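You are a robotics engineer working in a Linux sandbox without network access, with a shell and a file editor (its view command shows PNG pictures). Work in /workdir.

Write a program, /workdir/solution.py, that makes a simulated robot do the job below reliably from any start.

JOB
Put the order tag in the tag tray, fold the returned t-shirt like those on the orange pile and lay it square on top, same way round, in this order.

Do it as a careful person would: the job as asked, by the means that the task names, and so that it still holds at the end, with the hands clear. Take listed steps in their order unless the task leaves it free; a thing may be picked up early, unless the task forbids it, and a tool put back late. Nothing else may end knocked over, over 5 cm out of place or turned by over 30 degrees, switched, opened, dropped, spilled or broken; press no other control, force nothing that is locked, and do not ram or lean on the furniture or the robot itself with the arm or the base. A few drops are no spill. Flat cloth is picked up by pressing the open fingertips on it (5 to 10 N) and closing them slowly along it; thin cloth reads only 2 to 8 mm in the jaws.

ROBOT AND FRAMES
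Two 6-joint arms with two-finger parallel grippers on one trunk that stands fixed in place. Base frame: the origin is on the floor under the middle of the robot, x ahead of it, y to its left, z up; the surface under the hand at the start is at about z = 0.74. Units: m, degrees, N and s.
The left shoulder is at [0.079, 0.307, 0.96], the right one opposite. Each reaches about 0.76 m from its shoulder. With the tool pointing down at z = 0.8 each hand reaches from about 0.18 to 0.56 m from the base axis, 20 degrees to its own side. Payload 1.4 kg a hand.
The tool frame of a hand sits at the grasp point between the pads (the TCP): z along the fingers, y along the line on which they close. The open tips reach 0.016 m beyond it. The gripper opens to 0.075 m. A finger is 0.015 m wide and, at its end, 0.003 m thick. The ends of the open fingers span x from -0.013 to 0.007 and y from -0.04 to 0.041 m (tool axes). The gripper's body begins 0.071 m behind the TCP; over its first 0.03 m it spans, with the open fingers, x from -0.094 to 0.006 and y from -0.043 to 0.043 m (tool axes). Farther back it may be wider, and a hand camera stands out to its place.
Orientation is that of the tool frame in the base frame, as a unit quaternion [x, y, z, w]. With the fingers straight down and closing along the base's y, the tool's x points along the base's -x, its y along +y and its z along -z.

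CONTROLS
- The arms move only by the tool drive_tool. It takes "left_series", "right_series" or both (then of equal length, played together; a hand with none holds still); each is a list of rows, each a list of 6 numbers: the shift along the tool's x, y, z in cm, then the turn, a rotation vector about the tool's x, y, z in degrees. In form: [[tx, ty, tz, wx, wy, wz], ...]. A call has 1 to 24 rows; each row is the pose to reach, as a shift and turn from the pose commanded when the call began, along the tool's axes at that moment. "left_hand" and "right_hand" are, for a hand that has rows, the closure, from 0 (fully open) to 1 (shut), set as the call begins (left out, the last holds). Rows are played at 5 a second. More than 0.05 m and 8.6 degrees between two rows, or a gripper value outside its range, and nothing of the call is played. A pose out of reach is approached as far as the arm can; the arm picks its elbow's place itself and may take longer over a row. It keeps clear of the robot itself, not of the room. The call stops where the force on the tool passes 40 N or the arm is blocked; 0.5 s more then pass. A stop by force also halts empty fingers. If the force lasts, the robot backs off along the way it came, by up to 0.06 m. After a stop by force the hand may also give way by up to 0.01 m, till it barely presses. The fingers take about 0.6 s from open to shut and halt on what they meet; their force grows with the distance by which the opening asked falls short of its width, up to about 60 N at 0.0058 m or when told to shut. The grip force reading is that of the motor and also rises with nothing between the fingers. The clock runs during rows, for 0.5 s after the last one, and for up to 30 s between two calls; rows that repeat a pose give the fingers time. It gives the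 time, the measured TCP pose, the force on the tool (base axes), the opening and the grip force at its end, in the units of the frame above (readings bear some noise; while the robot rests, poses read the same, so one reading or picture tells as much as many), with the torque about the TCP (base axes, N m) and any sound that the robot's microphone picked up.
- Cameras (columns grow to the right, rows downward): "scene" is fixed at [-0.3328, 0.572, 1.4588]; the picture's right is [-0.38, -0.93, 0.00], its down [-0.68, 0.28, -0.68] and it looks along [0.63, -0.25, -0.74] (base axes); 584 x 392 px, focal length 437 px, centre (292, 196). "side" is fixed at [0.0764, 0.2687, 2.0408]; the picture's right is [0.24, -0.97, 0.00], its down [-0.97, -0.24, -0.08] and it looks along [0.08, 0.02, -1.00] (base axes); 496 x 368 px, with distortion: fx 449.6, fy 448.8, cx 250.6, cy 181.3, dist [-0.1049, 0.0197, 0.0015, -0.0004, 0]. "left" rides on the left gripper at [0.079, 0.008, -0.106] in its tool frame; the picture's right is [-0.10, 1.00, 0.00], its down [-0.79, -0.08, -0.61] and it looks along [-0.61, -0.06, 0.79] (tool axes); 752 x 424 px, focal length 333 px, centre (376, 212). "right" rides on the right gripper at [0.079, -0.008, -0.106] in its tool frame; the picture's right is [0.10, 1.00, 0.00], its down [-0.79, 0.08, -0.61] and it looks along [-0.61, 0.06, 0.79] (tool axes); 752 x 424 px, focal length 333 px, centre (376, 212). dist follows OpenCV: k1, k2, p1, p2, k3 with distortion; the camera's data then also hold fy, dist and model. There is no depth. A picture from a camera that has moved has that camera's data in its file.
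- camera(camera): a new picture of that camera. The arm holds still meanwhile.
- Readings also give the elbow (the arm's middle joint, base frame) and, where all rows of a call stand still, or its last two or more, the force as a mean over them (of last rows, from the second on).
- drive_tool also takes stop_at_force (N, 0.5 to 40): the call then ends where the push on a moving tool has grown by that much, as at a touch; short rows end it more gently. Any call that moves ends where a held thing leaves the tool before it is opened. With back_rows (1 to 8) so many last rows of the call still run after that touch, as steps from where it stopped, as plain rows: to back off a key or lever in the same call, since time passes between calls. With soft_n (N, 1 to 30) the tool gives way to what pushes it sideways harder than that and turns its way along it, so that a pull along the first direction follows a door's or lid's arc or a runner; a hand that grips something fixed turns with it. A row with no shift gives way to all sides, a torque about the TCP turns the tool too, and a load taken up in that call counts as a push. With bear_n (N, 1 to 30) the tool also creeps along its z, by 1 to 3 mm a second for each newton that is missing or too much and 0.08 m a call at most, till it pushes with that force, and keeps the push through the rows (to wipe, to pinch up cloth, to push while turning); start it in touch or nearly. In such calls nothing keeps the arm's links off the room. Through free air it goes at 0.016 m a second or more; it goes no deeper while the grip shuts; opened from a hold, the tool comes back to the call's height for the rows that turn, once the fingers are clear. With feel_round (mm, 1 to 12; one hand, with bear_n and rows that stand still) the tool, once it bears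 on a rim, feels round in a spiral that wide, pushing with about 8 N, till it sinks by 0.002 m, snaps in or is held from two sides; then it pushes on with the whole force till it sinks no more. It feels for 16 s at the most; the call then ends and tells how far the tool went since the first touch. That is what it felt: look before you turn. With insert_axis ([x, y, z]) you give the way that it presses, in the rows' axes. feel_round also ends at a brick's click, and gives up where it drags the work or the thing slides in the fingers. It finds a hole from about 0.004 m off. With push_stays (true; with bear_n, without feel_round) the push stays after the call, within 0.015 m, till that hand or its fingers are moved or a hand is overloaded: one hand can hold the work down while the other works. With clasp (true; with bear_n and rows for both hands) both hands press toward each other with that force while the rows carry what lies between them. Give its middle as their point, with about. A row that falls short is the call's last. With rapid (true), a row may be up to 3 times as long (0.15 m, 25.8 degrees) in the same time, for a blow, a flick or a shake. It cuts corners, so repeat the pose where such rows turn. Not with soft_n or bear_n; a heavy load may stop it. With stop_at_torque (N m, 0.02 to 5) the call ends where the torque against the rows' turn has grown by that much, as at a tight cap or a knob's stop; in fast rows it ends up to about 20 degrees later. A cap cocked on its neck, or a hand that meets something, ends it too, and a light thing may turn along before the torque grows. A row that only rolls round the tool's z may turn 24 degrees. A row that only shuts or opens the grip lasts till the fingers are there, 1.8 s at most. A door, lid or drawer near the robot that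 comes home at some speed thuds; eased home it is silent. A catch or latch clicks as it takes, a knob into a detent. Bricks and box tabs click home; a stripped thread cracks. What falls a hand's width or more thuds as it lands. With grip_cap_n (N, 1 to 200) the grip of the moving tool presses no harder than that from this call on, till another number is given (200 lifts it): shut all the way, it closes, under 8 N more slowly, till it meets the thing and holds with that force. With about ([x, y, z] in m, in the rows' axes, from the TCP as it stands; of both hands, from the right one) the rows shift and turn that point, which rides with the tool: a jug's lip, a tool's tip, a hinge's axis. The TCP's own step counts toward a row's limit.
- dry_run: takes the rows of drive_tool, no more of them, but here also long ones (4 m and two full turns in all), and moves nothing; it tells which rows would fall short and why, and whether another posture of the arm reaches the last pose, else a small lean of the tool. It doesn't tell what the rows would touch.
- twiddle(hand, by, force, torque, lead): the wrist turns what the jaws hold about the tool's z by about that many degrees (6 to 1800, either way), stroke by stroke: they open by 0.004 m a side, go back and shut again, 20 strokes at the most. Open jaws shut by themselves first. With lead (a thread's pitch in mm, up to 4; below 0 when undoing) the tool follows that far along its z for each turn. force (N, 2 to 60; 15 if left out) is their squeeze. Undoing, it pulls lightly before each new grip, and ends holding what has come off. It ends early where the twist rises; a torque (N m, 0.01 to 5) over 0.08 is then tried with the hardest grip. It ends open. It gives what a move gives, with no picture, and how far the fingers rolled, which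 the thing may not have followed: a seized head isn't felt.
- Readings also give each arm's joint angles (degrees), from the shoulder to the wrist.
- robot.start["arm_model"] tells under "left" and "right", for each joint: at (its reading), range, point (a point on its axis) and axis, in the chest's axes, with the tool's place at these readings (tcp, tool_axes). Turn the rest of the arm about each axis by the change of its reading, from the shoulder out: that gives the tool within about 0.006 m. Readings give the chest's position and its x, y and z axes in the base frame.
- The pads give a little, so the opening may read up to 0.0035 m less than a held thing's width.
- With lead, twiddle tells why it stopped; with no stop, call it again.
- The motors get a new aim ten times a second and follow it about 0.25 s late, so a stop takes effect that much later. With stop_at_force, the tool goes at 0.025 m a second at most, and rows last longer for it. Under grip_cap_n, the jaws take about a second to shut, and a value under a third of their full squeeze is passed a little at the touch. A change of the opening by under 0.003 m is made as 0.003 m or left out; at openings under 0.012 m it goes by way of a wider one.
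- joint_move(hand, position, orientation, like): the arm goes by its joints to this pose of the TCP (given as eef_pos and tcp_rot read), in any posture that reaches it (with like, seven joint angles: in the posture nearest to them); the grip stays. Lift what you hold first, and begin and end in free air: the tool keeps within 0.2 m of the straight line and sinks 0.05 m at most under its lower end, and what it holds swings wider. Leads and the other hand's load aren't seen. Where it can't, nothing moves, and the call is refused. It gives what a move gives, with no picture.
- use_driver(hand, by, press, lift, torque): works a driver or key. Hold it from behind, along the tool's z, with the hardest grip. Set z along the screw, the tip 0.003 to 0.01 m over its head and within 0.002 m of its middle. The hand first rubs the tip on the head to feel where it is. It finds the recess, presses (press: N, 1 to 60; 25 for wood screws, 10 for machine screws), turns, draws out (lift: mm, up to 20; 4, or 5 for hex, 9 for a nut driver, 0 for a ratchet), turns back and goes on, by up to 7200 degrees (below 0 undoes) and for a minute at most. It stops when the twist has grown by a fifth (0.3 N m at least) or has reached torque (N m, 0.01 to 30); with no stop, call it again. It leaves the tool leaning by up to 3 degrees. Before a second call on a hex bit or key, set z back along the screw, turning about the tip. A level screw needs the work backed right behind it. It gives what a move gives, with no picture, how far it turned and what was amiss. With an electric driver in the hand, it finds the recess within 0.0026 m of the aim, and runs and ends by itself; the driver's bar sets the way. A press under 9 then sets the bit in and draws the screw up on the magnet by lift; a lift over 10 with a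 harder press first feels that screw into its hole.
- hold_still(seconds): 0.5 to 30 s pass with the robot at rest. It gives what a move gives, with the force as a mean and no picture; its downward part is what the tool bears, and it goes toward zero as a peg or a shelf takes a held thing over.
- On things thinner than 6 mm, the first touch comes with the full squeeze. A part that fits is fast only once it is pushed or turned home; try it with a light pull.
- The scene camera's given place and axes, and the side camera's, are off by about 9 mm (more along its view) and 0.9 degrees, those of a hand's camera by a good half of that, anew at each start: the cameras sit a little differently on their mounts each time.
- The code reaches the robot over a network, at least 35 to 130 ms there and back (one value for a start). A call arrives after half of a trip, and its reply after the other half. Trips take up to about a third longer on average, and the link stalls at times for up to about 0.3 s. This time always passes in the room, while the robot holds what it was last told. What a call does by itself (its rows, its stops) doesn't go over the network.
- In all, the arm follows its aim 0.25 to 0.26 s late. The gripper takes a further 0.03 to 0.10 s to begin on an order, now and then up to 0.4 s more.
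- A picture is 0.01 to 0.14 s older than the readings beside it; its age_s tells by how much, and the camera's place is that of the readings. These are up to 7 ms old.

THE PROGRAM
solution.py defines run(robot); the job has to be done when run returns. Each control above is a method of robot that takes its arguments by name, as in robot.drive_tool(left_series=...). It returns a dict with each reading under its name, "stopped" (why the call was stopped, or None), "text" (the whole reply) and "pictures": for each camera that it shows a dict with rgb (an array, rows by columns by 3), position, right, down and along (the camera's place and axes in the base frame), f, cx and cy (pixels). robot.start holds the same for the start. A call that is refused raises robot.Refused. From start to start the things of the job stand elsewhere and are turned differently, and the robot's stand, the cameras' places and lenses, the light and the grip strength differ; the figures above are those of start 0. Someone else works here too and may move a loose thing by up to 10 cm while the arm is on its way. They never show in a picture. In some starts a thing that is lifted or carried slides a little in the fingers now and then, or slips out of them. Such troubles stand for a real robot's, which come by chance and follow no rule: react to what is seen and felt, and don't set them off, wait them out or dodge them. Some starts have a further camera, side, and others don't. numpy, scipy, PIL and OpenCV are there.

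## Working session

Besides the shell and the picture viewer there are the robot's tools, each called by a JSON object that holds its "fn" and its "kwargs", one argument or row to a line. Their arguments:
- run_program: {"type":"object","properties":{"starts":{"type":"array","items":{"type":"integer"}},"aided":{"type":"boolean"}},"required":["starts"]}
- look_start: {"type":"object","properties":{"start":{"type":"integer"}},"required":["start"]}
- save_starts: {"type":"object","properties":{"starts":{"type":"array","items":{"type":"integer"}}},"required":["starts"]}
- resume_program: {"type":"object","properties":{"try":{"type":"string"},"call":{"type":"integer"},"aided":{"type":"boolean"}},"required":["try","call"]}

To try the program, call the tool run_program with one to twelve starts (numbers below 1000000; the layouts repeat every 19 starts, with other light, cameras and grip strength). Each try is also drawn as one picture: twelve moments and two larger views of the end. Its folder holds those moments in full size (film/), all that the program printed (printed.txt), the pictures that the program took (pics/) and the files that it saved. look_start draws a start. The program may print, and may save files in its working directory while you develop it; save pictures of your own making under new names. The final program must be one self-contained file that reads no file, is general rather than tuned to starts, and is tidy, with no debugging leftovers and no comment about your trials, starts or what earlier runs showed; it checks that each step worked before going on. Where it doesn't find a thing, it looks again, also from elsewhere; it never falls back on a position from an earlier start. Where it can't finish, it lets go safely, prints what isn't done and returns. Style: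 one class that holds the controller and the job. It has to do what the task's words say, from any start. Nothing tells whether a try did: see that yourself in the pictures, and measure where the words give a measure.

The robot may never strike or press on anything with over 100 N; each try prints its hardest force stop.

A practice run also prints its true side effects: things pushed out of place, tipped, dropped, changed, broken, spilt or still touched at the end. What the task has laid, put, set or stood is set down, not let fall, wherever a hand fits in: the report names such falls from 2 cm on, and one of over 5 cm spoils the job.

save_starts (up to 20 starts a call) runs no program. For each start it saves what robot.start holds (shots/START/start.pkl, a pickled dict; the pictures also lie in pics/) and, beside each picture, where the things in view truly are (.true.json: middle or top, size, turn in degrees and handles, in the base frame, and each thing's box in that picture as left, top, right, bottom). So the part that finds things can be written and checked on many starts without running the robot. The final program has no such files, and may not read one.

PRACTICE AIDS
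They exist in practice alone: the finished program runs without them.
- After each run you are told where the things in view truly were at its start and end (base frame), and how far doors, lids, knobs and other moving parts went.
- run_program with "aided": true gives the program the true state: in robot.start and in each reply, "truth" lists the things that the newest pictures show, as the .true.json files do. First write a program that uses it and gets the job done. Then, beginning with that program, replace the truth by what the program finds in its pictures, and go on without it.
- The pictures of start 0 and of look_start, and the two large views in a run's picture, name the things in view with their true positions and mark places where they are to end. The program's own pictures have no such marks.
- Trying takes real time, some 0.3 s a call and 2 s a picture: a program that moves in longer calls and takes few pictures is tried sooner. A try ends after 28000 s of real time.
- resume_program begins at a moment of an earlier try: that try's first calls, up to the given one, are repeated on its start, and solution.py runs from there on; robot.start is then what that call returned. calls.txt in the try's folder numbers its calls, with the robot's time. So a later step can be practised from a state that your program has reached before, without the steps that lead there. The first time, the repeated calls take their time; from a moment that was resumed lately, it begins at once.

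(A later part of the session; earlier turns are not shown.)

```bash
cd /workdir && cat src/d_cloth.py
```

```text
    # -------------------------------------------------------- seeing the t-shirt

    def clearance(self, points):
        """How far points are from the tray and the pile."""
        return np.minimum.reduce([self.outside(box, points) for box in self.obstacles()])

    def room(self, points):
        """How far points are from the table's edge, the tray and the pile."""
        return np.minimum(-self.outside(self.table, points), self.clearance(points))

    def chart(self, views, height=0.005):
        """The t-shirt from above: cells that some picture shows as cloth and none as table."""
        grid = self.grid((-0.1, -0.9), (1.0, 0.8), CELL)
        seen = []
        for view in views:
            labels = view['labels'].copy()
            for thing in ('tray', 'pile'):
                corners = self.solid(thing, self.places[thing])
                corners[:, :2] += 0.12 * (corners[:, :2] - self.places[thing][:2])
                pixels = self.pixels_of(view, corners)
                if np.abs(pixels).max() < 5000:
                    hidden = cv2.fillConvexPoly(np.zeros_like(labels), cv2.convexHull(pixels.astype(np.int32)), 1)
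                    labels[(hidden > 0) & (labels != TABLE)] = OTHER
            seen.append(self.sample(view, labels, grid, height))
        seen = np.array(seen)
        cloth = ((seen == CLOTH) | (seen == PRINT)).any(axis=0) & ~(seen == TABLE).any(axis=0)
        cloth = self.morph(cloth & (self.outside(self.table, grid) < 0.002), cv2.MORPH_OPEN, 3)
        outlines = self.outlines(self.morph(cloth, cv2.MORPH_CLOSE, 5))
        if not outlines or max(map(cv2.contourArea, outlines)) * CELL ** 2 < 0.003:
            return None
        outline = max(outlines, key=cv2.contourArea)
        mask = cv2.fillPoly(np.zeros(cloth.shape, np.uint8), [outline], 1) > 0
        printed = self.morph(mask, cv2.MORPH_ERODE, 3) & ((seen == PRINT).sum(axis=0) > 0.5 * (seen == CLOTH).sum(axis=0))
        return {'grid': grid, 'mask': mask, 'points': grid[mask], 'print': grid[printed], 'views': views,
                'outline': grid[outline[:, 1], outline[:, 0]], 'middle': grid[mask].mean(axis=0),
                'area': mask.sum() * CELL ** 2, 'height': height}

    def watch(self, middle, height=0.005):
        """Look at the t-shirt, thought to lie round a place, from several sides."""
        for attempt in range(3):
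            views = []
            for hand in HANDS:
                if self.radius(hand, middle) < 0.75 or attempt:
                    for swing, distance in ((-12, 0.36), (12, 0.2)) if hand == 'left' else ((12, 0.36), (-12, 0.2)):
                        views.append(self.peek(hand, self.lookout(hand, middle, swing * (1 + 2 * attempt), distance)))
                self.rest([hand])
            shirt = self.chart(views + [self.shoot(camera) for camera in self.fixed_cameras], height)
            if shirt and (attempt or np.linalg.norm(shirt['middle'] - middle) < 0.2):
                return shirt
            middle = shirt['middle'] if shirt else middle
        raise RuntimeError('the t-shirt is not to be seen')

    def tips(self, shirt):
        """The corners of the outline, sharpest first: where each is, the way into the cloth and its sharpness."""
        outline, found = shirt['outline'], []
        near = np.linalg.norm(outline[:, None] - shirt['points'][::2], axis=2) < 0.04
        cover = near.sum(axis=1) * 2 * CELL ** 2 / (np.pi * 0.04 ** 2)
        for index in np.argsort(cover):
            if cover[index] < 0.4 and all(np.linalg.norm(outline[index] - tip['at']) > 0.06 for tip in found):
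                inward = shirt['points'][::2][near[index]].mean(axis=0) - outline[index]
                found.append({'at': outline[index], 'inward': inward / np.linalg.norm(inward), 'cover': cover[index]})
        return found

    def edge_near(self, shirt, spot):
        """The point of the cloth's edge that is nearest to a spot, and the way into the cloth there."""
        outline = shirt['outline']
        index = np.linalg.norm(outline - spot, axis=1).argmin()
        piece = outline[np.arange(index - 6, index + 7) % len(outline)]
        middle = piece.mean(axis=0)
        along, inward = np.linalg.svd(piece - middle)[2]
        near = shirt['points'][np.linalg.norm(shirt['points'] - middle, axis=1) < 0.02]
        return middle + along * (along @ (outline[index] - middle)), inward * np.sign(inward @ (near.mean(axis=0) - middle))

    @staticmethod
    def beyond(polygon, points):
        """How far points lie outside a polygon; negative within it."""
        edges = np.roll(polygon, -1, axis=0) - polygon
        spans = np.asarray(points)[..., None, :] - polygon
        shares = np.clip((spans * edges).sum(axis=-1) / (edges ** 2).sum(axis=-1), 0, 1)
        distances = np.linalg.norm(spans - shares[..., None] * edges, axis=-1).min(axis=-1)
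        angles = np.degrees(np.arctan2(spans[..., 1], spans[..., 0]))
        winding = ShirtFolder.wrap(np.roll(angles, -1, axis=-1) - angles).sum(axis=-1)
        return np.where(np.abs(winding) > 180, -distances, distances)

    def match(self, shirt, polygon, turns=range(0, 360, 6)):
        """The place (x, y, turn) at which a pattern's outline best agrees with the cloth's."""
        step, centre = 4 * CELL, polygon.mean(axis=0)
        cloth = cv2.resize(shirt['mask'].astype(np.float32), None, fx=0.25, fy=0.25, interpolation=cv2.INTER_AREA)
        distance = self.beyond(polygon - centre, self.grid((-0.4, -0.4), (0.405, 0.405), step)) / step
        kernel = (-distance * np.exp(-distance ** 2 / 3) + 0.05 * (distance < 0)).astype(np.float32)
        best = (-np.inf, None)
        for turn in turns:
            turned = cv2.warpAffine(kernel, cv2.getRotationMatrix2D((40, 40), -float(turn), 1), kernel.shape)
            score = cv2.filter2D(cloth, -1, turned, borderType=cv2.BORDER_CONSTANT)
            if score.max() > best[0]:
                spot = shirt['grid'][0, 0] + step * (np.array(np.unravel_index(score.argmax(), score.shape)) + 0.375)
                best = score.max(), [*self.to_base((*spot, turn), -centre), turn]
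        outline = self.thinned(shirt['outline'], 250)
        terms = [(np.arange(3), lambda place: 1000 * self.beyond(polygon, self.to_local(place, outline)), 0.05)]
        return self.adjust(best[1], np.array([0.02, 0.02, 5]), terms, np.geomspace(15, 5, 6))

    def find_hem(self, shirt):
        """The two tips that a straight edge of the hem's length joins, square to straight sides; or None."""
        best = (0.6, None)
        for first, second in itertools.permutations(self.tips(shirt), 2):
            length = np.linalg.norm(first['at'] - second['at'])
            if 0.25 < length < 0.35:
                place = (*(first['at'] + second['at']) / 2, self.bearing(first['at'] - second['at']) - 90)
                local = self.to_local(place, shirt['outline'])
                sides = [np.linspace((0.02, side * length / 2), (0.15, side * length / 2), 10) for side in (1, -1)]
                probes = np.array([np.linspace((0, -length / 2), (0, length / 2), 10), *sides])
                misses = np.linalg.norm(probes[:, :, None] - local, axis=-1).min(axis=-1)
                fit = (1 / (1 + (misses / [[0.02], [0.04], [0.04]]) ** 2)).mean(axis=1).prod()
                if fit > best[0] and self.to_local(place, shirt['middle'])[0] > 0.1:
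                    best = fit, (first, second)
        return best[1]

    def realign(self, hand, shirt, spot):
        """How far from its charted place a hand's camera, close by, sees the cloth's edge round a spot."""
        view = self.shoot(hand)
        table = self.morph(self.morph(view['labels'] == TABLE, cv2.MORPH_OPEN, 3), cv2.MORPH_DILATE, 11)
        edge = np.vstack(self.outlines(self.morph(view['labels'] == CLOTH, cv2.MORPH_OPEN, 5)) + [np.zeros((0, 2), int)])
        points = self.on_plane(view, self.rays_of(view, edge[table[edge[:, 1], edge[:, 0]]]), shirt['height'])
        points = self.thinned(points[np.linalg.norm(points - spot, axis=1) < 0.1], 80)
        if len(points) < 20:
            return np.zeros(2)
        outline = shirt['outline'][::3]
        terms = [(np.arange(2), lambda shift: 1000 * self.beyond(outline, points - shift), 2 / len(points))]
        return self.adjust(np.zeros(2), np.full(2, 0.004), terms, np.geomspace(25, 5, 6))

    # ------------------------------------------------------------ handling cloth

    def pinch_margin(self, hand, points):
        """Roughly how far within a hand's reach for a pinch the points lie."""
        radius = self.radius(hand, points)
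        return np.minimum.reduce([PINCH_REACH - radius, radius - 0.18, self.outside(MOUNTING_PLATE, points) - 0.075,
                                  self.room(points) - 0.01])

    def pinch_stance(self, hand, spot, heading=None, height=0.0):
        """A pose with the fingertips on the cloth at a spot, as near to a heading (or its opposite) as can be."""
        azimuth = self.azimuth(hand, spot)
        wish = azimuth if heading is None else azimuth + self.wrap(heading - azimuth, 180)
        headings = sorted(azimuth + np.arange(-100, 101, 10), key=lambda option: abs(option - wish))
        for most_tilt in (24, 44):
            pose = self.level_stance(hand, self.point(spot, height + 0.013), [wish, *headings], most_tilt)
            if pose is not None:
                return self.point(spot, height) - FINGER_TIP * pose[1][:, 2], pose[1]
        return None

    def pinch_choices(self, hand, spot, heading, height=0.0):
        """All poses with level fingertips at a spot, best first, each with a cost for leaning and for its heading."""
        azimuth, choices = self.azimuth(hand, spot), []
        for swing, tilt in itertools.product(range(-105, 106, 15), range(-28, 45, 8)):
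            axes = self.attitude(azimuth + swing, tilt)
            pose = self.point(spot, height) - FINGER_TIP * axes[:, 2], axes
            if all(self.reaches(hand, pose[0] + rise * UP, axes) for rise in (-0.004, 0.04)):
                choices.append((abs(self.wrap(azimuth + swing - heading, 180)) + abs(tilt) + 0.1 * abs(swing), pose))
        return sorted(choices, key=lambda choice: choice[0])

    def best_ways(self, choices):
        """Of each hand's ways, given with their costs, the cheapest that leave the arms room; or None."""
        if not all(choices.values()):
            return None
        if len(choices) == 1:
            return {hand: min(choice, key=lambda option: option[0])[1] for hand, choice in choices.items()}
        left, right = (np.array([[self.balls(hand, pose) for pose in way] for _, way in choices[hand]]) for hand in HANDS)
        gaps = np.array([(np.linalg.norm(balls[:, :, None, :3] - right[:, :, None, :, :3], axis=-1)
                          - balls[:, :, None, 3] - right[:, :, None, :, 3]).min(axis=(1, 2, 3)) for balls in left])
        costs = np.add.outer(*([cost for cost, _ in choices[hand]] for hand in HANDS))
        best = np.unravel_index((costs - 4000 * np.minimum(gaps, 0.03) + 1e4 * (gaps < 0.008)).argmin(), gaps.shape)
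        return {hand: choices[hand][index][1] for hand, index in zip(HANDS, best)} if gaps[best] >= 0.008 else None

    def close_stances(self, spots, heading, height=0.0):
        """Poses with level fingertips at a spot for each hand that leave the arms room, or None."""
        ways = self.best_ways({hand: [(cost, [pose]) for cost, pose in self.pinch_choices(hand, spot, heading, height)]
                               for hand, spot in spots.items()})
        return ways and {hand: way[0] for hand, way in ways.items()}

    def holding_at(self, hand, tip, axes):
        """The pose with the fingertips at a point that differs least from these axes, or None."""
        for twist in (0, -12, 12, -24, 24, -36, 36, -50, 50):
            pose = tip - FINGER_TIP * axes[:, 2], self.turn(2, twist) @ axes
            for _ in range(2):
                pose = pose and self.lean(hand, tip - FINGER_TIP * pose[1][:, 2], pose[1])
            if pose:
                return pose
        return None

    def plan_hold(self, tips, turns, heading):
        """Ways that pinch at each hand's first point and lead the tips through the others, turned as asked; or None."""
        choices = {}
        for hand, points in tips.items():
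            choices[hand] = []
            for cost, first in self.pinch_choices(hand, points[0][:2], heading)[:40]:
                way, strain = [first], []
                for tip, turn in zip(points[1:], turns[1:]):
                    way.append(self.holding_at(hand, tip, turn @ first[1]))
                    if way[-1] is None or self.angle_between(way[-1][1], way[-2][1]) > 75:
                        break
                    strain.append(self.angle_between(way[-1][1], turn @ first[1]))
                else:
                    choices[hand].append((cost + np.mean(strain) + strain[-1], way))
        return self.best_ways(choices)

    def shifted(self, hand, pose, shift):
        """A pose moved by a level shift, and leaned if it then has to."""
        return self.lean(hand, pose[0] + np.r_[shift, 0], pose[1]) or pose

    def pinch(self, poses, shirt, opening=0.04):
        """Press the open fingertips on the cloth and close them; the aim's corrections, or None if one got none."""
        shifts = {}
        for hand, (position, axes) in poses.items():
            self.travel(hand, self.lean(hand, position + 0.06 * UP, axes), 0.1, opening)
            shifts[hand] = self.realign(hand, shirt, position[:2])
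        if max(map(np.linalg.norm, shifts.values())) > 0.035:
            return None
        for attempt in range(3):
            aims = {}
            for hand, (position, axes) in poses.items():
                inward = shirt['middle'] - position[:2]
                # Leaning fingers slide forward as they bear down, so they start a little short.
                aims[hand] = self.shifted(hand, (position, axes), shifts[hand] - 0.018 * axes[:2, 2]
                                          + 0.005 * attempt * inward / np.linalg.norm(inward))
            self.move({hand: [(position + 0.014 * UP, axes)] for hand, (position, axes) in aims.items()}, 0.12)
            self.move({hand: [self.correct(hand, (position + 0.005 * UP, axes))]
                       for hand, (position, axes) in aims.items()}, 0.1)
            self.holding.update(dict.fromkeys(aims, True))
            self.move({hand: [self.aimed(hand)] * 3 for hand in aims}, bear_n=6 + attempt)
            self.set_jaws(aims, 0.0, bear_n=6 + attempt, grip_cap_n=60)
            poses = {hand: pose for hand, pose in poses.items() if not self.has_cloth(hand)}
            if not poses:
                return shifts
            self.move({hand: [(aims[hand][0] + 0.025 * UP, aims[hand][1])] for hand in poses}, 0.12)
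            self.set_jaws(poses, opening + 0.008 * (attempt + 1))
        return None

    def has_cloth(self, hand):
        return self.grip_width(hand) > 0.0008

    def let_go(self, hands, stroke=None, opening=0.025):
        """Open the fingers, stroke the pinched end flat if asked to, and draw them up out of the cloth."""
        self.set_jaws(hands, opening)
        if stroke:
            self.move(stroke, 0.1)
        self.holding.update(dict.fromkeys(hands, False))
        self.move({hand: [self.lean(hand, self.aimed(hand)[0] + 0.07 * UP, self.aimed(hand)[1])] for hand in hands})

    def pair(self, middle, facing, width, height):
        """Poses of both hands side by side, on a line across the direction that they face."""
        poses = {}
        for hand, side in zip(HANDS, (0.5, -0.5)):
            spot = np.asarray(middle) + side * width * self.direction(facing + 90)
            roll = np.clip(0.7 * self.wrap(facing - self.azimuth(hand, spot)), -50, 50)
            poses[hand] = self.stance(hand, self.point(spot, height), roll)
        return poses

    def move_pair(self, steps, **options):
        poses = [pose for pose in (self.pair(*step) for step in steps) if all(pose.values())]
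        return bool(poses) and self.move({hand: [pose[hand] for pose in poses] for hand in HANDS}, **options)

    # ----------------------------------------------------------------- spreading

    def hands_apart(self):
        return np.linalg.norm(self.actual('left')[0] - self.actual('right')[0])

    def lift_and_stretch(self, centre):
        """Raise both pinches, part them till the cloth is taut and shake it; the taut width, or None if it slipped."""
        left, right = (self.aimed(hand)[0][:2] for hand in HANDS)
        middle, facing = (left + right) / 2, self.wrap(self.bearing(left - right) - 90)
        apart = np.linalg.norm(left - right)
        width = max(0.22, apart - 0.02)
        high = np.array([0.44, np.clip(centre[1], -0.1, 0.1)])
        self.move({hand: [self.lean(hand, self.aimed(hand)[0] + 0.05 * UP, self.aimed(hand)[1])] for hand in HANDS})
        if not self.move_pair([((middle + centre) / 2, 0.8 * facing, width, 0.22),
                               ((centre + high) / 2, 0.45 * facing, width, 0.38), (high, 0.0, width, HANG_HEIGHT)]):
            return None
        while width < 0.58 and width - self.hands_apart() < 0.015:
            width += 0.035
            if not self.move_pair([(high, 0.0, width, HANG_HEIGHT)]):
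                return None
        width = self.hands_apart() - 0.012
        shaken = self.move_pair([(high, 0.0, width, HANG_HEIGHT - dip) for dip in (0, 0.09, 0, 0.09, 0, 0)], speed=0.6)
        return width if shaken and all(map(self.has_cloth, HANDS)) else None

    def best_lay(self, facings, rate):
        """The end (x, y, facing) of a lay with the best rating; rate gets a function from its frame to the base's."""
        ends = self.grid((0.1, -0.5), (0.7, 0.5), 0.01).reshape(-1, 2)
        scores = np.array([rate(lambda ahead, across: ends + self.to_base((0, 0, facing), (ahead, across)))
                           - 1e-4 * abs(facing) for facing in facings])
        facing, end = np.unravel_index(scores.argmax(), scores.shape)
        return np.array([*ends[end], facings[facing]])

    def plan_trial_lay(self, width, depth=0.35):
        """Where the hands end that lay cloth of this width in front of them, so that its far tips can be pinched."""
        def rate(at):
            room = np.minimum.reduce([self.room(at(ahead, across)) for ahead in np.linspace(0, depth, 5)
                                      for across in np.linspace(-1, 1, 7) * (0.02 + (width + ahead / depth * (0.33 - width)) / 2)])
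            reach = np.minimum.reduce([margin for hand, side in zip(HANDS, (0.5, -0.5)) for margin in (
                self.pinch_margin(hand, at(0, side * width)) + 0.01, HIGH_REACH - self.radius(hand, at(depth, side * width)))])
            far = np.minimum(*(self.pinch_margin(hand, at(depth - 0.02, side * 0.27))
                               for hand, side in zip(HANDS, (0.5, -0.5))))
            return np.minimum(room, 0.03) + 3 * np.minimum(reach, 0.0) + 0.5 * np.minimum(far, 0.04)
        return self.best_lay(np.arange(-60.0, 61.0, 7.5), rate)

    def plan_final_lay(self):
        """Where the hands end that lay the t-shirt by its hem, collar towards the robot, for folding."""
        def rate(at):
            def least(measure, alongs, acrosses):
                return np.minimum.reduce([measure(at(-along, across)) for along in alongs for across in acrosses])
            body = least(self.clearance, np.linspace(-0.02, 0.38, 6), np.linspace(-0.157, 0.157, 5))
            sleeves = least(self.room, (0.23, 0.31), (-0.22, 0.22))
            overhang = -least(lambda points: -self.outside(self.table, points), (0, 0.39), (-0.1, 0.1))
            near = least(lambda points: self.outside(MOUNTING_PLATE, points) - 0.05, (0.37,), (-0.075, 0.075))
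            far = np.minimum.reduce([PINCH_REACH - self.radius(hand, at(0, side * 0.075))
                                     for hand, side in zip(HANDS, (1, -1))])
            return (np.minimum(body - 0.025, 0) + 0.4 * np.minimum(sleeves - 0.02, 0) - 0.5 * np.maximum(overhang + 0.015, 0)
                    + 2 * np.minimum(near, 0) + 2 * np.minimum(far, 0) + 0.2 * np.minimum(far, 0.03))
        return self.best_lay(np.arange(-45.0, 46.0, 5.0), rate)

    def plan_turning_lay(self, width):
        """Where the hands end that set the hem down in line with the robot's view, for either to take either end."""
        def rate(at):
            reach = np.minimum.reduce([self.pinch_margin(hand, at(0, side * width))
                                       for hand in HANDS for side in (0.5, -0.5)])
            room = np.minimum.reduce([self.room(at(-behind, across)) for behind in (0.0, 0.1, 0.2)
                                      for across in (-0.15, 0.0, 0.15)])
            return 2 * np.minimum(reach, 0.02) + np.minimum(room, 0.03)
        return self.best_lay(np.array([-90.0, 90.0]), rate)

    @staticmethod
    def descent(run, length):
        """Distances from the end and heights by which a hand lays down cloth that hangs from it."""
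        return [(run, length + 0.02), *np.linspace((run - 0.012, min(run, length) - 0.01), (0.025, 0.028), 6), (0.0, 0.02)]

    def lay_out(self, width, end, depth):
        """Lay the hanging cloth so that it ends ahead of the hands by a depth, or behind them if that is negative."""
        way, length = np.sign(depth) * self.direction(end[2]), abs(depth)
        run = max([run for run in np.arange(0.1, length + 0.02, 0.01)
                   if all(self.pair(end[:2] + (run + 0.01) * way, end[2], width, length + 0.02).values())], default=0.1)
        if self.move_pair([(end[:2] + run * way, end[2], width, HANG_HEIGHT - 0.04)], speed=0.15):
            self.call('hold_still', seconds=1.0)
            self.move_pair([(end[:2] + along * way, end[2], width, height) for along, height in self.descent(run, length)],
                           speed=0.18)
        self.let_go(HANDS, {hand: [self.shifted(hand, self.aimed(hand), -0.025 * way)] for hand in HANDS})
        return end[:2] + length / 2 * way

    def pair_grasp(self, first, second, swap=None):
        """Poses for the two hands to pinch two tips at once, or None; swap is a place that the left hand must avoid."""
        options = []
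        for tips in ((first, second), (second, first)):
            across = self.wrap(self.bearing(tips[0]['at'] - tips[1]['at']) - 90)
            if abs(across) > 115 or (swap is not None and np.linalg.norm(tips[0]['at'] - swap)
                                     < np.linalg.norm(tips[1]['at'] - swap)):
                continue
            spots = {hand: tip['at'] + 0.022 * tip['inward'] for hand, tip in zip(HANDS, tips)}
            poses = self.close_stances(spots, 0.5 * across)
            if poses:
                options.append((abs(across), poses))
        return min(options, key=lambda option: option[0])[1] if options else None

    def trial_grasp(self, shirt, held):
        """Poses to pinch two tips that lie far apart and far from where the cloth was last held, or None."""
        def promise(tips):
            fresh = sum(min([0.2] + [np.linalg.norm(tip['at'] - spot) for spot in held]) for tip in tips)
            return (min(np.linalg.norm(tips[0]['at'] - tips[1]['at']), 0.3) + 0.5 * fresh
                    - 0.5 * sum(tip['cover'] for tip in tips) + 0.02 * self.chance.random())
        for first, second in sorted(itertools.combinations(self.tips(shirt), 2), key=promise, reverse=True):
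            poses = np.linalg.norm(first['at'] - second['at']) > 0.16 and self.pair_grasp(first, second)
            if poses:
                return poses
        return None

    def fetch(self, shirt):
        """Lift the t-shirt by a tip with one hand and lay it in a line where both can take its ends."""
        middles = self.grid((0.15, -0.5), (0.65, 0.5), 0.02).reshape(-1, 2)
        best = (-np.inf, None)
        for angle in np.arange(20.0, 161.0, 10.0):
            half = 0.2 * self.direction(angle)
            room = np.minimum.reduce([self.room(middles + share * half) for share in np.linspace(-1, 1, 9)]) - 0.06
            reach = np.minimum(self.pinch_margin('left', middles + half), self.pinch_margin('right', middles - half))
            score = np.minimum(room, 0.03) + 2 * np.minimum(reach, 0.08) - 1e-4 * abs(angle - 90) - 0.05 * np.abs(middles[:, 1])
            if score.max() > best[0]:
                best = score.max(), (middles[score.argmax()] - half, middles[score.argmax()] + half)
        spots = [tip['at'] + 0.022 * tip['inward'] for tip in self.tips(shirt)] + list(shirt['points'][::50])
        spot, hand = next(((spot, hand) for spot in spots for hand in HANDS if self.pinch_margin(hand, spot) > 0.01
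                           and self.pinch_stance(hand, spot)), (None, None))
        if hand is None:
            raise RuntimeError('the t-shirt is out of reach')
        start, end = best[1] if hand == 'left' else best[1][::-1]
        if self.pinch({hand: self.pinch_stance(hand, spot)}, shirt):
            way = [(spot, 0.07), ((spot + shirt['middle']) / 2, 0.25), (shirt['middle'], 0.45), (start, 0.56),
                   *((end + share * (start - end), 0.025 + 0.47 * share ** 0.9) for share in np.linspace(1, 0, 7))]
            self.move({hand: [pose for pose in (self.stance(hand, self.point(*step)) for step in way) if pose]})
        self.let_go([hand])
        return (start + end) / 2

    def lies_flat(self, shirt):
        """The t-shirt's place if its body lies spread out, whatever its sleeves do; else None."""
        place = self.match(shirt, SHIRT)
        local = self.to_local(place, shirt['outline'])
        body = (local[:, 0] < 0.2) | (np.abs(local[:, 1]) < 0.1)
        misses = np.abs(self.beyond(SHIRT, local[body]))
        return place if np.percentile(misses, 90) < 0.02 and shirt['area'] > 0.115 else None

    def spread(self, middle):
        """Lay the t-shirt flat, face down, with its collar towards the robot; its chart and its place."""
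        held, swap, by_hem = [], None, 0
        for _ in range(MOST_LAYS):
            shirt = self.watch(middle)
            place, middle = self.lies_flat(shirt), shirt['middle']
            face_up = len(shirt['print']) * CELL ** 2 > 0.0008
            towards = place is not None and abs(self.wrap(place[2])) > 120
            if by_hem and towards and not face_up:
                return shirt, place
            hem = self.find_hem(shirt) if by_hem < 3 else None
            if swap is not None:
                hem = [min(self.tips(shirt), key=lambda tip: np.linalg.norm(tip['at'] - spot)) for spot in held]
            poses = hem and self.pair_grasp(*hem, swap)
            by_hem = by_hem + 1 if poses else 0
            poses = poses or self.trial_grasp(shirt, held)
            held, swap = [], None
            if not poses:
                middle = self.fetch(shirt)
                continue
            behind = self.to_local((*poses['left'][0][:2], self.bearing(poses['left'][0] - poses['right'][0]) - 90),
                                   middle)[0] < 0
            width = self.pinch(poses, shirt) and self.lift_and_stretch(middle)
            if not width:
                self.let_go(HANDS)
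                by_hem = 0
                continue
            turn_over = by_hem and face_up and behind
            end, depth = ((self.plan_turning_lay(width), -0.3) if turn_over else (self.plan_final_lay(), -0.42) if by_hem
                          else (self.plan_trial_lay(width), 0.35))
            middle = self.lay_out(width, end, depth)
            held = self.to_base(end, [(0, width / 2), (0, -width / 2)])
            if turn_over:
                swap, by_hem = held[0], 0
        raise RuntimeError('the t-shirt is not spread out')
```

```bash
cd /workdir && cat src/e_fold.py src/f_pile.py src/z_dev.py src/x7.py src/x10.py; cut -c1-300 src/s14.py
```

```text
    # ------------------------------------------------------------------- folding

    def plan_fold(self, spots, goals, onward, rest):
        """Waypoints that turn the cloth over, from spots to goals, and end with a stroke onward; or None."""
        shares, lifts = np.array([0, 0.04, 0.2, 0.4, 0.6, 0.8, 1]), np.array([0, 0.08, 0.27, 0.42, 0.42, 0.25, 0])
        for angle in (45, 20, 0):
            tips = {}
            for hand, spot in spots.items():
                run, low = goals[hand] - spot, rest + angle / 6000
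                tips[hand] = [self.point(spot + share * run, lift * np.linalg.norm(run) + share * low)
                              for share, lift in zip(shares, lifts)]
                tips[hand].append(self.point(goals[hand] + 0.03 * self.direction(onward), low))
            turns = [self.turn(2, onward) @ self.turn(1, share * angle) @ self.turn(2, -onward) for share in (*shares, 1)]
            ways = self.plan_hold(tips, turns, onward + 90)
            if ways:
                return ways
        return None

    def fold_over(self, ways, shirt, opening):
        """Pinch the cloth, turn it over, and stroke its end flat on letting go; whether it stayed in the fingers."""
        shifts = self.pinch({hand: way[0] for hand, way in ways.items()}, shirt, opening)
        if shifts:
            ways = {hand: [(position + np.r_[shifts[hand], 0], axes) for position, axes in way]
                    for hand, way in ways.items()}
        held = shifts and self.move({hand: way[1:-1] for hand, way in ways.items()}, 0.15)
        self.let_go(ways, held and {hand: way[-1:] for hand, way in ways.items()}, 0.02)
        return bool(held)

    def mirrored(self, shirt, place, side, along, crease):
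        """The spot to pinch on a side's edge, at a distance from the hem, and where it goes to fold on a crease."""
        local = self.to_local(place, shirt['outline'])
        near = local[np.abs(local[:, 0] - along) < 0.006]
        edge, inward = self.edge_near(shirt, self.to_base(place, near[(side * near[:, 1]).argmax()]))
        along, across = self.to_local(place, edge) * [1, side]
        return edge + 0.011 * inward, self.to_base(place, (along, side * (2 * crease - across + 0.022)))

    def fold_side(self, shirt, place, side, crease):
        """Fold in what sticks out on one side, with both hands if they reach; False if nothing does."""
        along, across = (self.to_local(place, shirt['points']) * [1, side]).T
        hem, moves = np.percentile(along, 0.5), []
        if across[along < hem + 0.06].max() > crease + 0.035:
            moves.append(self.mirrored(shirt, place, side, hem + 0.025, crease - 0.004))
        along, across = along[along > hem + 0.06], across[along > hem + 0.06]
        if across.max() > crease + 0.035:
            moves.append(self.mirrored(shirt, place, side, along[across > across.max() - 0.03].mean(), crease))
        onward = place[2] - 90 * side
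        choices = [dict(zip(hands, moves)) for hands in (HANDS, HANDS[::-1]) if len(moves) == 2]
        choices += [{hand: move} for move in moves for hand in sorted(HANDS, key=lambda hand: self.radius(hand, move[0]))]
        for choice in choices:
            ways = self.plan_fold(*({hand: move[part] for hand, move in choice.items()} for part in (0, 1)), onward, 0.014)
            if ways:
                self.fold_over(ways, shirt, 0.028)
                break
        return bool(moves)

    def fold_sides(self, shirt, place):
        """Fold in both sides till only a strip is left; its chart, or None."""
        crease = FOLD_AT
        for side in (1, -1):
            for _ in range(5):
                if not self.fold_side(shirt, place, side, crease):
                    break
                shirt = self.watch(shirt['middle'])
            else:
                return None
            folded = np.percentile(side * self.to_local(place, shirt['points'])[:, 1], 98)
            crease = FOLD_AT + np.clip(FOLD_AT - folded, -0.008, 0.008)
        return shirt

    def corner_spots(self, shirt, place, end, inset, margin):
        """For each hand, a spot near its corner at one end (1: the collar's, -1: the other) of the folded t-shirt."""
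        local = self.to_local(place, shirt['points']) * [end, 1]
        spots = {}
        for hand, side in zip(HANDS, (-1, 1)):
            tail = local[local[:, 0] > np.percentile(local[:, 0], 99) - 0.06]
            across = side * (np.percentile(side * tail[:, 1], 97) - margin)
            along = local[np.abs(local[:, 1] - across) < 0.005, 0].max() - inset
            spots[hand] = self.to_base(place, (end * along, across))
        return spots

    def fold_half(self, shirt, place):
        """Bring the shoulders over to the hem with both hands; whether that was done."""
        for inset in (0.012, 0.025, 0.038):
            spots = self.corner_spots(shirt, place, 1, inset, 0.016)
            goals = {hand: self.to_base(place, self.to_local(place, spot) * [-1, 1.03] + [0.405, 0])
                     for hand, spot in spots.items()}
            ways = self.plan_fold(spots, goals, place[2] + 180, 0.025)
            if ways:
                return self.fold_over(ways, shirt, 0.035)
        return False

    # ---------------------------------------------------------- sliding the pile

    def track_pile(self, hands=None):
        """Find the pile again near where it is thought to be."""
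        guess = self.places['pile']
        for attempt in range(1, 4):
            views = [self.peek(hand, self.lookout(hand, guess, swing * attempt, 0.14, 0.32, -2 * swing))
                     for hand in hands or [self.nearer_hand(guess)] for swing in (-10, 10)]
            terms = [(np.arange(3), lambda place, view=view, eye=self.eye(view), blob=blob:
                      self.shape_misfit(view, eye, 'pile', place, blob), 1.0)
                     for view, blob in self.sightings(views, 'pile', guess, 0.16)]
            if len(terms) >= 2:
                fits = [self.adjust(guess + [0, 0, turn], np.array([0.05, 0.05, 60]), terms, np.geomspace(40, 4, 9))
                        for turn in (0, -20, 20)]
                self.places['pile'] = max(fits, key=lambda place: sum(
                    (1 / (1 + (misfit(place) / 2) ** 2)).sum() for _, misfit, _ in terms))
                return views
        raise RuntimeError('the pile is not to be seen')

    @staticmethod
    def spots_of(places, local):
        """Points given in the frames of many places, in the base frame."""
        turn, local = np.exp(1j * np.radians(places[..., 2])), np.asarray(local)
        spots = places[..., 0] + 1j * places[..., 1] + turn * (local[..., 0] + 1j * local[..., 1])
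        return np.stack([spots.real, spots.imag], axis=-1)

    def plan_slide(self, goal):
        """A hand and its poses, with the open fingertips on one spot of the pile all the way to a goal; or None."""
        places = np.linspace(self.places['pile'], goal, 5)
        hand = min(HANDS, key=lambda hand: self.radius(hand, places).max())
        outward = self.azimuth(hand, places[self.radius(hand, places).argmax()])
        for most_tilt, inset in ((0, 0.0), (4, 0.03), (12, 0.05), (20, 0.06), (28, 0.06)):
            spots = places[:, :2] - inset * self.direction(outward + places[:, 2] - places[2, 2]).T
            for swing in (0, -15, 15, -30, 30):
                poses = [self.level_stance(hand, self.point(spot, SIZES['pile'][2] + 0.006), [outward + swing + turn],
                                           most_tilt) for spot, turn in zip(spots, places[:, 2] - places[2, 2])]
                if all(poses):
                    return hand, [(self.point(spot, SIZES['pile'][2]) - FINGER_TIP * axes[:, 2], axes)
                                  for spot, (_, axes) in zip(spots, poses)]
        return None

    def bear_down(self, hand, shift, axes):
        """Shift a pressing hand's aim, deeper or less deep as its force asks for; whether it followed."""
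        deeper = np.clip((SLIDE_PRESS - self.reading[hand + '_wrist_force'][2]) / 1800, -0.005, 0.005)
        return self.move({hand: [(self.aimed(hand)[0] + np.r_[shift, -deeper], axes)]}, 0.06, lag=0.08)

    def drag_pile(self, hand, way, height):
        """Press on the pile so firmly that it slides as one, and lead it along a way."""
        position, axes = way[0]
        self.travel(hand, self.shifted(hand, (position + (height + 0.035) * UP, axes), (0, 0)), 0.16, FULL_OPENING)
        self.holding[hand] = True
        self.move({hand: [self.correct(hand, (position + (height + 0.004) * UP, axes))]}, 0.06)
        for _ in range(12):
            if self.reading[hand + '_wrist_force'][2] > SLIDE_PRESS - 2:
                break
            self.bear_down(hand, (0, 0), axes)
        run = (way[-1][0] - position)[:2]
        goal = self.actual(hand)[0][:2] + run
        for _ in range(40):
            left = goal - self.actual(hand)[0][:2]
            distance = np.linalg.norm(left)
            step = min(distance, 0.02)
            share = np.clip(1 - (distance - step) / np.linalg.norm(run), 0, 0.999) * (len(way) - 1)
            axes = self.between(way[int(share)], way[int(share) + 1], share % 1)[1]
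            if distance < 0.005 or not self.bear_down(hand, left * step / distance, axes):
                break
        # The sideways pull is let off first, or the top shirt would slip as the press eases.
        position, axes = self.actual(hand)[0], self.aimed(hand)[1]
        self.move({hand: [(np.r_[position[:2], self.aimed(hand)[0][2]], axes)]}, 0.06, lag=0.08)
        self.holding[hand] = False
        self.move({hand: [self.shifted(hand, (position + rise * UP, axes), (0, 0)) for rise in (0.005, 0.08)]}, 0.1)
        self.places['pile'] = self.places['pile'] + np.r_[run - (goal - position[:2]), self.wrap(
            self.bearing(axes[:, 1]) - self.bearing(way[0][1][:, 1]))]

    def slide_pile(self, goal, height=0.0):
        """Slide the pile, with cloth of a height on it, to a place; whether it is now there."""
        for _ in range(4):
            miss = goal - self.places['pile']
            if np.linalg.norm(miss[:2]) < 0.015 and abs(self.wrap(miss[2])) < 12:
                return True
            plan = self.plan_slide(np.r_[goal[:2], self.places['pile'][2] + self.wrap(miss[2])])
            if plan is None:
                break
            self.drag_pile(*plan, height)
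            self.track_pile()
        return False

    def push_attitudes(self):
        """Tool axes, best first, in which only the shut fingertips lead along x, each with the TCP's offset."""
        options, normals = [], np.r_[self.direction(np.array([-10, 10])), np.zeros((1, 2))]
        for lean, towards, roll in itertools.product(range(6, 55, 6), range(-80, 81, 20), range(0, 360, 15)):
            axes = self.turn(2, towards) @ self.turn(1, -lean) @ self.turn(2, roll) @ TOOL_DOWN
            end, body = FINGER_END @ axes.T, FINGER_BODY @ axes.T
            lead, floor = end[end[:, 0].argmax()], end[:, 2].min()
            gap = ((lead - body) @ normals).min()
            if gap > 0.002 and lead[2] - floor < 0.01 and body[:, 2].min() - floor > 0.004:
                options.append((min(gap, 0.02) - 0.5 * (lead[2] - floor) - 1e-4 * lean, axes,
                                np.array([-lead[0], -lead[1], 0.005 - floor])))
        return [option[1:] for option in sorted(options, key=lambda option: -option[0])]

    def push_poses(self, hand, spots, normal, check):
        """Poses, all in one attitude, with the fingertips leading along a normal at the spots; or None."""
        turn = self.turn(2, normal)
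        for axes, offset in self.push_attitudes:
            poses = [(self.point(spot, 0) + turn @ offset, turn @ axes) for spot in spots]
            if all(check(hand, *pose) for pose in poses):
                return poses
        return None

    def push_reach(self):
        """How far from its shoulder a hand can push, for normals every ten degrees off the arm's direction."""
        reach = np.zeros(37)
        for index in range(19):
            for radius in np.arange(0.7, 0.2, -0.015):
                if self.push_poses('left', [BASE['left'][:2] + (radius, 0)], 10 * index, self.within_joints):
                    reach[index] = reach[36 - index] = radius
                    break
        return reach

    def push_moves(self):
        """Pushes in the pile's frame, as rows: contact, normal, the fingertips' stroke, and the pile's shift and turn."""
        rows = []
        for normal, offset, slant, length in itertools.product(
                (0, 90, 180, 270), (-0.07, -0.045, -0.02, 0.0, 0.02, 0.045, 0.07), (-15, 0, 15), (0.02, 0.045, 0.08)):
            depth, span = PILE_FOOT / 2 if normal % 180 == 0 else PILE_FOOT[::-1] / 2
            start = np.array([-depth, offset * span / 0.1])
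            stroke, place, contact = length * self.direction(slant), np.zeros(3), start.copy()
            for _ in range(8):
                # Quasi-static pushing: the force keeps within the friction cone, and the tip slides if it has to.
                step, lever = self.to_local((0, 0, place[2]), stroke / 8), np.array([-contact[1], contact[0]])
                mobility = np.eye(2) + np.outer(lever, lever) / PILE_GYRATION ** 2
                force = np.linalg.solve(mobility, step)
                force = np.array([1.0, np.clip(force[1] / force[0], -PUSH_FRICTION, PUSH_FRICTION)])
                force *= step[0] / (mobility @ force)[0]
                contact[1] += step[1] - (mobility @ force)[1]
                place = np.r_[self.to_base(place, force), place[2] + np.degrees(lever @ force / PILE_GYRATION ** 2)]
            if abs(place[2]) < 24 and abs(contact[1]) < span - 0.012:
                frame = (0, 0, normal)
                rows.append([*self.to_base(frame, start), normal + place[2] / 2, *self.to_base(frame, stroke),
                             *self.to_base(frame, place[:2]), place[2]])
        return np.array(rows)

    def push_margin(self, hand, places, moves):
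        """How far within a hand's reach pushes are, at these places of the pile."""
        margins = []
        for share in (-0.2, 1.0):
            spots = self.spots_of(places, moves[..., :2] + share * moves[..., 3:5])
            away = spots - BASE[hand][:2]
            off = (places[..., 2] + moves[..., 2] - np.degrees(np.arctan2(away[..., 1], away[..., 0]))) % 360
            margins += [np.interp(off, np.arange(0, 361, 10), self.push_reach) - 0.01 - self.radius(hand, spots),
                        self.radius(hand, spots) - 0.22, self.outside(MOUNTING_PLATE, spots) - 0.09]
        return np.minimum.reduce(margins)

    def plan_pushes(self, miss, boxes):
        """First pushes, best first, of short series that bring the pile to where it misses least, clear of boxes."""
        moves = self.push_moves
        rim = PILE_FOOT / 2 * np.array([(x, y) for x in (-1, -0.5, 0, 0.5, 1) for y in (-1, -0.5, 0, 0.5, 1)
                                        if 1 in (abs(x), abs(y))])
        backs = moves[:, :2] - self.direction(moves[:, 2]).T * np.array([0.02, 0.06])[:, None, None]
        places, firsts, costs, ranked = self.places['pile'][None], np.array([-1]), np.zeros(1), []

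        def cramping(places):
            spots = self.spots_of(places[:, None], rim)
            room = np.minimum.reduce([-self.outside(self.table, spots)] + [self.outside(box, spots) for box in boxes])
            return np.maximum(0.025 - room.min(axis=1), 0)

        allowed = cramping(places)[0] + 0.003
        for _ in range(12):
            margin = np.maximum(*(self.push_margin(hand, places[:, None], moves) for hand in HANDS))
            for box, back in itertools.product(boxes, backs):
                margin[self.outside(box, self.spots_of(places[:, None], back)) < 0.025] = -1
            old, move = np.nonzero(margin > 0)
            firsts = np.where(firsts[old] < 0, move, firsts[old])
            costs = costs[old] + PUSH_COST + 0.3 * np.maximum(0.03 - margin[old, move], 0)
            places = np.c_[self.spots_of(places[old], moves[move, 5:7]), places[old, 2] + moves[move, 7]]
            totals = costs + miss(places)
            order = np.argsort(totals)
            cells = np.round(places[order] / [0.012, 0.012, 6]) @ [1, 1e3, 1e6]
            order = order[np.sort(np.unique(cells, return_index=True)[1])][:1500]
            order = order[cramping(places[order]) <= allowed][:300]
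            places, firsts, costs = places[order], firsts[order], costs[order]
            ranked += zip(totals[order], firsts)
            if not len(order) or costs.min() > min(ranked)[0]:
                break
        now = miss(self.places['pile'][None])[0]
        return [moves[first] for first in dict.fromkeys(first for total, first in sorted(ranked) if total < now)]

    def push_pile(self, move):
        """Make a push with the shut fingertips against the lowest shirt; False if no hand can."""
        place = self.places['pile']
        contact, normal = self.to_base(place, move[:2]), place[2] + move[2]
        stroke, back = self.to_base((0, 0, place[2]), move[3:5]), -0.03 * self.direction(normal)
        for hand in sorted(HANDS, key=lambda hand: -self.push_margin(hand, place, move)):
            poses = self.push_poses(hand, [contact + back, contact, contact + 1.1 * stroke], normal, self.reaches)
            above = poses and self.lean(hand, poses[0][0] + 0.09 * UP, poses[0][1])
            if above:
                self.travel(hand, above, 0.15, 0.0)
                if (self.move({hand: [(poses[0][0] + 0.015 * UP, poses[0][1])]}, 0.12)
                        and self.move({hand: [self.correct(hand, poses[0])]}, 0.08)):
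                    self.move({hand: [self.correct(hand, pose) for pose in poses[1:]]}, 0.07)
                    self.places['pile'] = np.r_[self.to_base(place, move[5:7]), place[2] + move[7]]
                position, axes = self.aimed(hand)
                self.move({hand: [self.lean(hand, position + np.r_[back, rise], axes) for rise in (0.01, 0.1)]}, 0.15)
                return True
        return False

    def push_home(self, home):
        """Push the loaded pile back to its place, looking after each push; whether it is there."""
        def miss(places):
            return np.linalg.norm(places[:, :2] - home[:2], axis=1) + 0.0012 * np.abs(self.wrap(places[:, 2] - home[2]))
        for _ in range(MOST_PUSHES):
            if miss(self.places['pile'][None])[0] < 0.02 or not any(
                    map(self.push_pile, self.plan_pushes(miss, [self.box_of('tray')])[:20])):
                break
            self.track_pile()
        return miss(self.places['pile'][None])[0] < 0.04

    # -------------------------------------------------------------------- piling

    def plan_carry(self, shirt, place):
        """Waypoints that take the folded t-shirt by the corners of its fold and draw it up on the pile; or None."""
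        pile, top = self.places['pile'], SIZES['pile'][2]
        spots = self.corner_spots(shirt, place, 1, 0.005, 0.016)
        width = np.linalg.norm(spots['left'] - spots['right']) + 0.004
        way = [(0, 0), (0, 0.03), (0.08, 0.1), (0.25, 0.15), (0.55, 0.15), (0.78, 0.115), (0.92, top + 0.03), (1, top + 0.018)]
        tips = {hand: [self.point(spots[hand] + share * (self.to_base(pile, (-0.1, side * width)) - spots[hand]), height)
                       for share, height in way] for hand, side in zip(HANDS, (0.5, -0.5))}
        turns = [self.turn(2, share * self.wrap(pile[2] - place[2] - 180)) for share, _ in way]
        return self.plan_hold(tips, turns, place[2] + 90)

    def carry_to_pile(self, shirt, place):
        """Lay the folded t-shirt on the pile; whether it was let go there."""
        ways = self.plan_carry(shirt, place)
        shifts = ways and self.pinch({hand: way[0] for hand, way in ways.items()}, shirt, 0.05)
        held = shifts and self.move({hand: [self.shifted(hand, pose, (shifts[hand] - shifts[self.other(hand)]) / 2)
                                            for pose in way[1:]] for hand, way in ways.items()}, 0.1)
        if ways:
            self.let_go(HANDS, opening=0.035)
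        return bool(held)


import pickle, time, traceback
class Dev(ShirtFolder):
    def __init__(s, robot):
        super().__init__(robot); s.n=0; s.f=open('trace.txt','w'); s.lf=open('log.pkl','wb'); s.truth={}; s.keep(robot.start); s.t0=time.time()
        s.dump('start',None,{k:v for k,v in robot.start.items() if k!='pictures'},list(robot.start['pictures']))
    def keep(s,r):
        for t in r.get('truth') or []:
            if t['name'].startswith('folded') and t['centre'][2]<0.785: continue
            s.truth[t['name']]=t
    def dump(s,*a): pickle.dump((s.n,)+a,s.lf); s.lf.flush()
    def say(s,*a): print(f"[{s.n}] t={s.reading['time_s']:.0f}/{time.time()-s.t0:.0f}",*[np.round(x,3) if isinstance(x,(np.ndarray,float)) else x for x in a],file=s.f,flush=True)
    def call(s,control,**k):
        r=super().call(control,**k); s.n+=1; s.keep(r); s.lastreply=r
        d={a:b for a,b in r.items() if a not in('pictures','text')}
        if control=='camera':
            p=dict(r['pictures'][k['camera']]); p['rgb']=cv2.imencode('.jpg',p['rgb'][:,:,::-1],[1,96,cv2.IMWRITE_JPEG_SAMPLING_FACTOR,cv2.IMWRITE_JPEG_SAMPLING_FACTOR_444])[1]; d['pictures']={k['camera']:p}
        s.dump(control,k,d,dict(s.command))
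        if r.get('stopped'): s.say('STOP',r['stopped'])
        return r
    def keep_track(s,hand,*a):
        c=s.command[hand]; ok=super().keep_track(hand,*a)
        if not ok: s.say('SHORT',hand,'cmd',c[0],'read',s.read_pose(hand)[0],s.angle_between(c[1],s.read_pose(hand)[1]),s.reading[hand+'_wrist_force'])
        return ok
    def data(s,tag,d): s.dump('data',tag,d,None)
    def watch(s,*a,**k):
        sh=super().watch(*a,**k); s.record(sh); return sh
    def record(s,sh,**k):
        t=s.truth.get('returned t-shirt',{}); s.data('shirt',dict(outline=sh['outline'],print=sh['print'],truth=t,views=[v['n'] for v in sh['views']],**k)); s.say('shirt area',sh['area'],'open',t.get('lies_open'))
    def shoot(s,c):
        v=super().shoot(c); v['n']=s.n; return v
    def realign(s,h,*a):
        r=super().realign(h,*a); s.ra[h]=r; return r
    ra={}
    def pinch(s,poses,*a,**k):
        ok=super().pinch(poses,*a,**k); s.data('pinch',{h:p[0]+0.015*p[1][:,2] for h,p in poses.items()})
        for h,p in poses.items(): s.say('pinch',h,p[0][:2],'shift',np.round(s.ra[h]*1000),'miss',np.round((s.actual(h)[0]-p[0]-np.r_[s.ra[h],0])*1000),'tilt',round(np.degrees(np.arccos(-p[1][2,2]))),'w',s.grip_width(h))
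        return ok
    def set_jaws(s,hands,opening,**k):
        r=super().set_jaws(hands,opening,**k)
        if 'bear_n' in k and not all(map(s.has_cloth,hands)): s.say('EMPTY',[h for h in hands if not s.has_cloth(h)])
        return r
    def judge(s):
        t=s.truth['returned t-shirt']; p=s.truth['folded orange t-shirt']; p=(*p['centre'][:2],p['yaw']+90); L=lambda x:np.round(1000*s.to_local(p,x)).astype(int).tolist()
        s.say('JUDGE corners',L(t['corners']),'neck',L(t['neck']),'own',L(t['own_corners']),'z',[round(1000*(c[2]-.802)) for c in t['own_corners']+[t['neck']]],'top',round(t['top_z']-.802,3))
    def piles(s):
        T=sorted([t for t in s.lastreply.get('truth') or [] if t['name'].startswith('folded')],key=lambda t:-t['centre'][2]); T=[(*t['centre'][:2],t['yaw']+90) for t in T]
        return T and (np.round(T[0],3), [np.round(np.r_[1000*s.to_local(T[0],t[:2]),t[2]-T[0][2]]).tolist() for t in T[1:]])
    def track_pile(s,*a,**k):
        g=s.places['pile']; V=super().track_pile(*a,**k); s.say('pile guess',g,'seen',s.places['pile'],*s.piles()); return V
    def bear_down(s,h,*a):
        r=super().bear_down(h,*a); s.fs.append(round(s.reading[h+'_wrist_force'][2])); return r
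    def drag_pile(s,h,way,*a):
        s.fs=[]; super().drag_pile(h,way,*a); s.say('drag',h,way[0][0],way[-1][0],'tilt',[round(np.degrees(np.arccos(-p[1][2,2]))) for p in way],s.fs)
    def lay_out(s,*a): s.say('lay',*a); return super().lay_out(*a)
    def state(s,tag): s.dump('state',tag,{k:v for k,v in s.__dict__.items() if k in('errors','places','table','truth','holding')},None)
def run(robot):
    s=Dev(robot)
    try: main(s)
    except Exception: s.say(traceback.format_exc())
    s.state('end'); s.say('end')
def restore(s,errors,places,table):
    s.errors={k:np.array(v) for k,v in errors.items()}; s.places={k:np.array(v) for k,v in places.items()}; s.table=np.array(table)
    s.fixed_cameras=[k for k in errors if k not in HANDS]; s.state('restored')
def main(s):
    restore(s,*STATE); sh=s.watch(np.array([0.4,-0.08])); hem=s.find_hem(sh)
    s.pinch(s.pair_grasp(*hem),sh); w=s.lift_and_stretch(sh['middle']); mid=s.lay_out(w,s.plan_final_lay(),-0.42)
    sh=s.watch(mid); p=s.match(sh,SHIRT); s.say(p,s.lies_flat(sh)); s.state('flat')
    sh=s.fold_sides(sh,p); p=s.match(sh,STRIP,p[2]+np.arange(-12,13,4)); s.say(p); s.state('strip')
    s.say(s.fold_half(sh,p)); sh=s.watch(s.to_base(p,(0.32,0)),0.012); s.state('packet')
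def snap(s,g=None):
    g=s.places['pile'] if g is None else g; s.data('snap',[s.peek(h,s.lookout(h,g,sw,d,z))['n'] for h,sw,d,z in(('right',0,0.05,0.3),('right',20,0.25,0.14))])
def main(s):
    restore(s,*STATE); sh=s.watch(np.array([0.44,0.0])); p=s.match(sh,STRIP,180+np.arange(-12,13,4)); s.say(p)
    s.say(s.fold_half(sh,p)); sh=s.watch(s.to_base(p,(0.1,0)),0.012); snap(s,sh['middle']); s.say(s.truth['returned t-shirt']); s.state('packet')
    s.track_pile(); home=s.places['pile']; loc=s.to_local(p,sh['points']); e=np.percentile(loc[:,0],99.5); c=loc[:,1].mean()
    s.say(s.slide_pile(np.r_[s.to_base(p,(e+0.15,c+0.24)),p[2]-180])); s.say(s.slide_pile(np.r_[s.to_base(p,(e+0.15,c)),p[2]-180])); s.track_pile(HANDS); s.state('slid')
    s.say(s.carry_to_pile(sh,p)); s.rest(); snap(s); s.judge(); s.say(*s.piles()); s.state('laid')
    SIZES['pile']=(0.212,0.182,0.08); s.sun_in=lambda *a:None
    s.say(s.push_home(home)); snap(s); s.judge()
STATE= ({'left': [-0.3546, -0.3239, 0.0085, -0.0041, 0.0052, -0.0019, 0.7808, 1.3576, -0.232, 1.9483, -0.9933, -2.0678], 'right': [-0.1858, -0.4229, -0.1071, 0.0053, 0.0025, -0.0023, -0.1742, 1.3609, -0.7633, 0.5186, 1.2946, 0.8637], 'scene': [0.0584, -0.002, 0.1202, 0.0011, -0.0055, 0.0035, 0.0, 0.
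```

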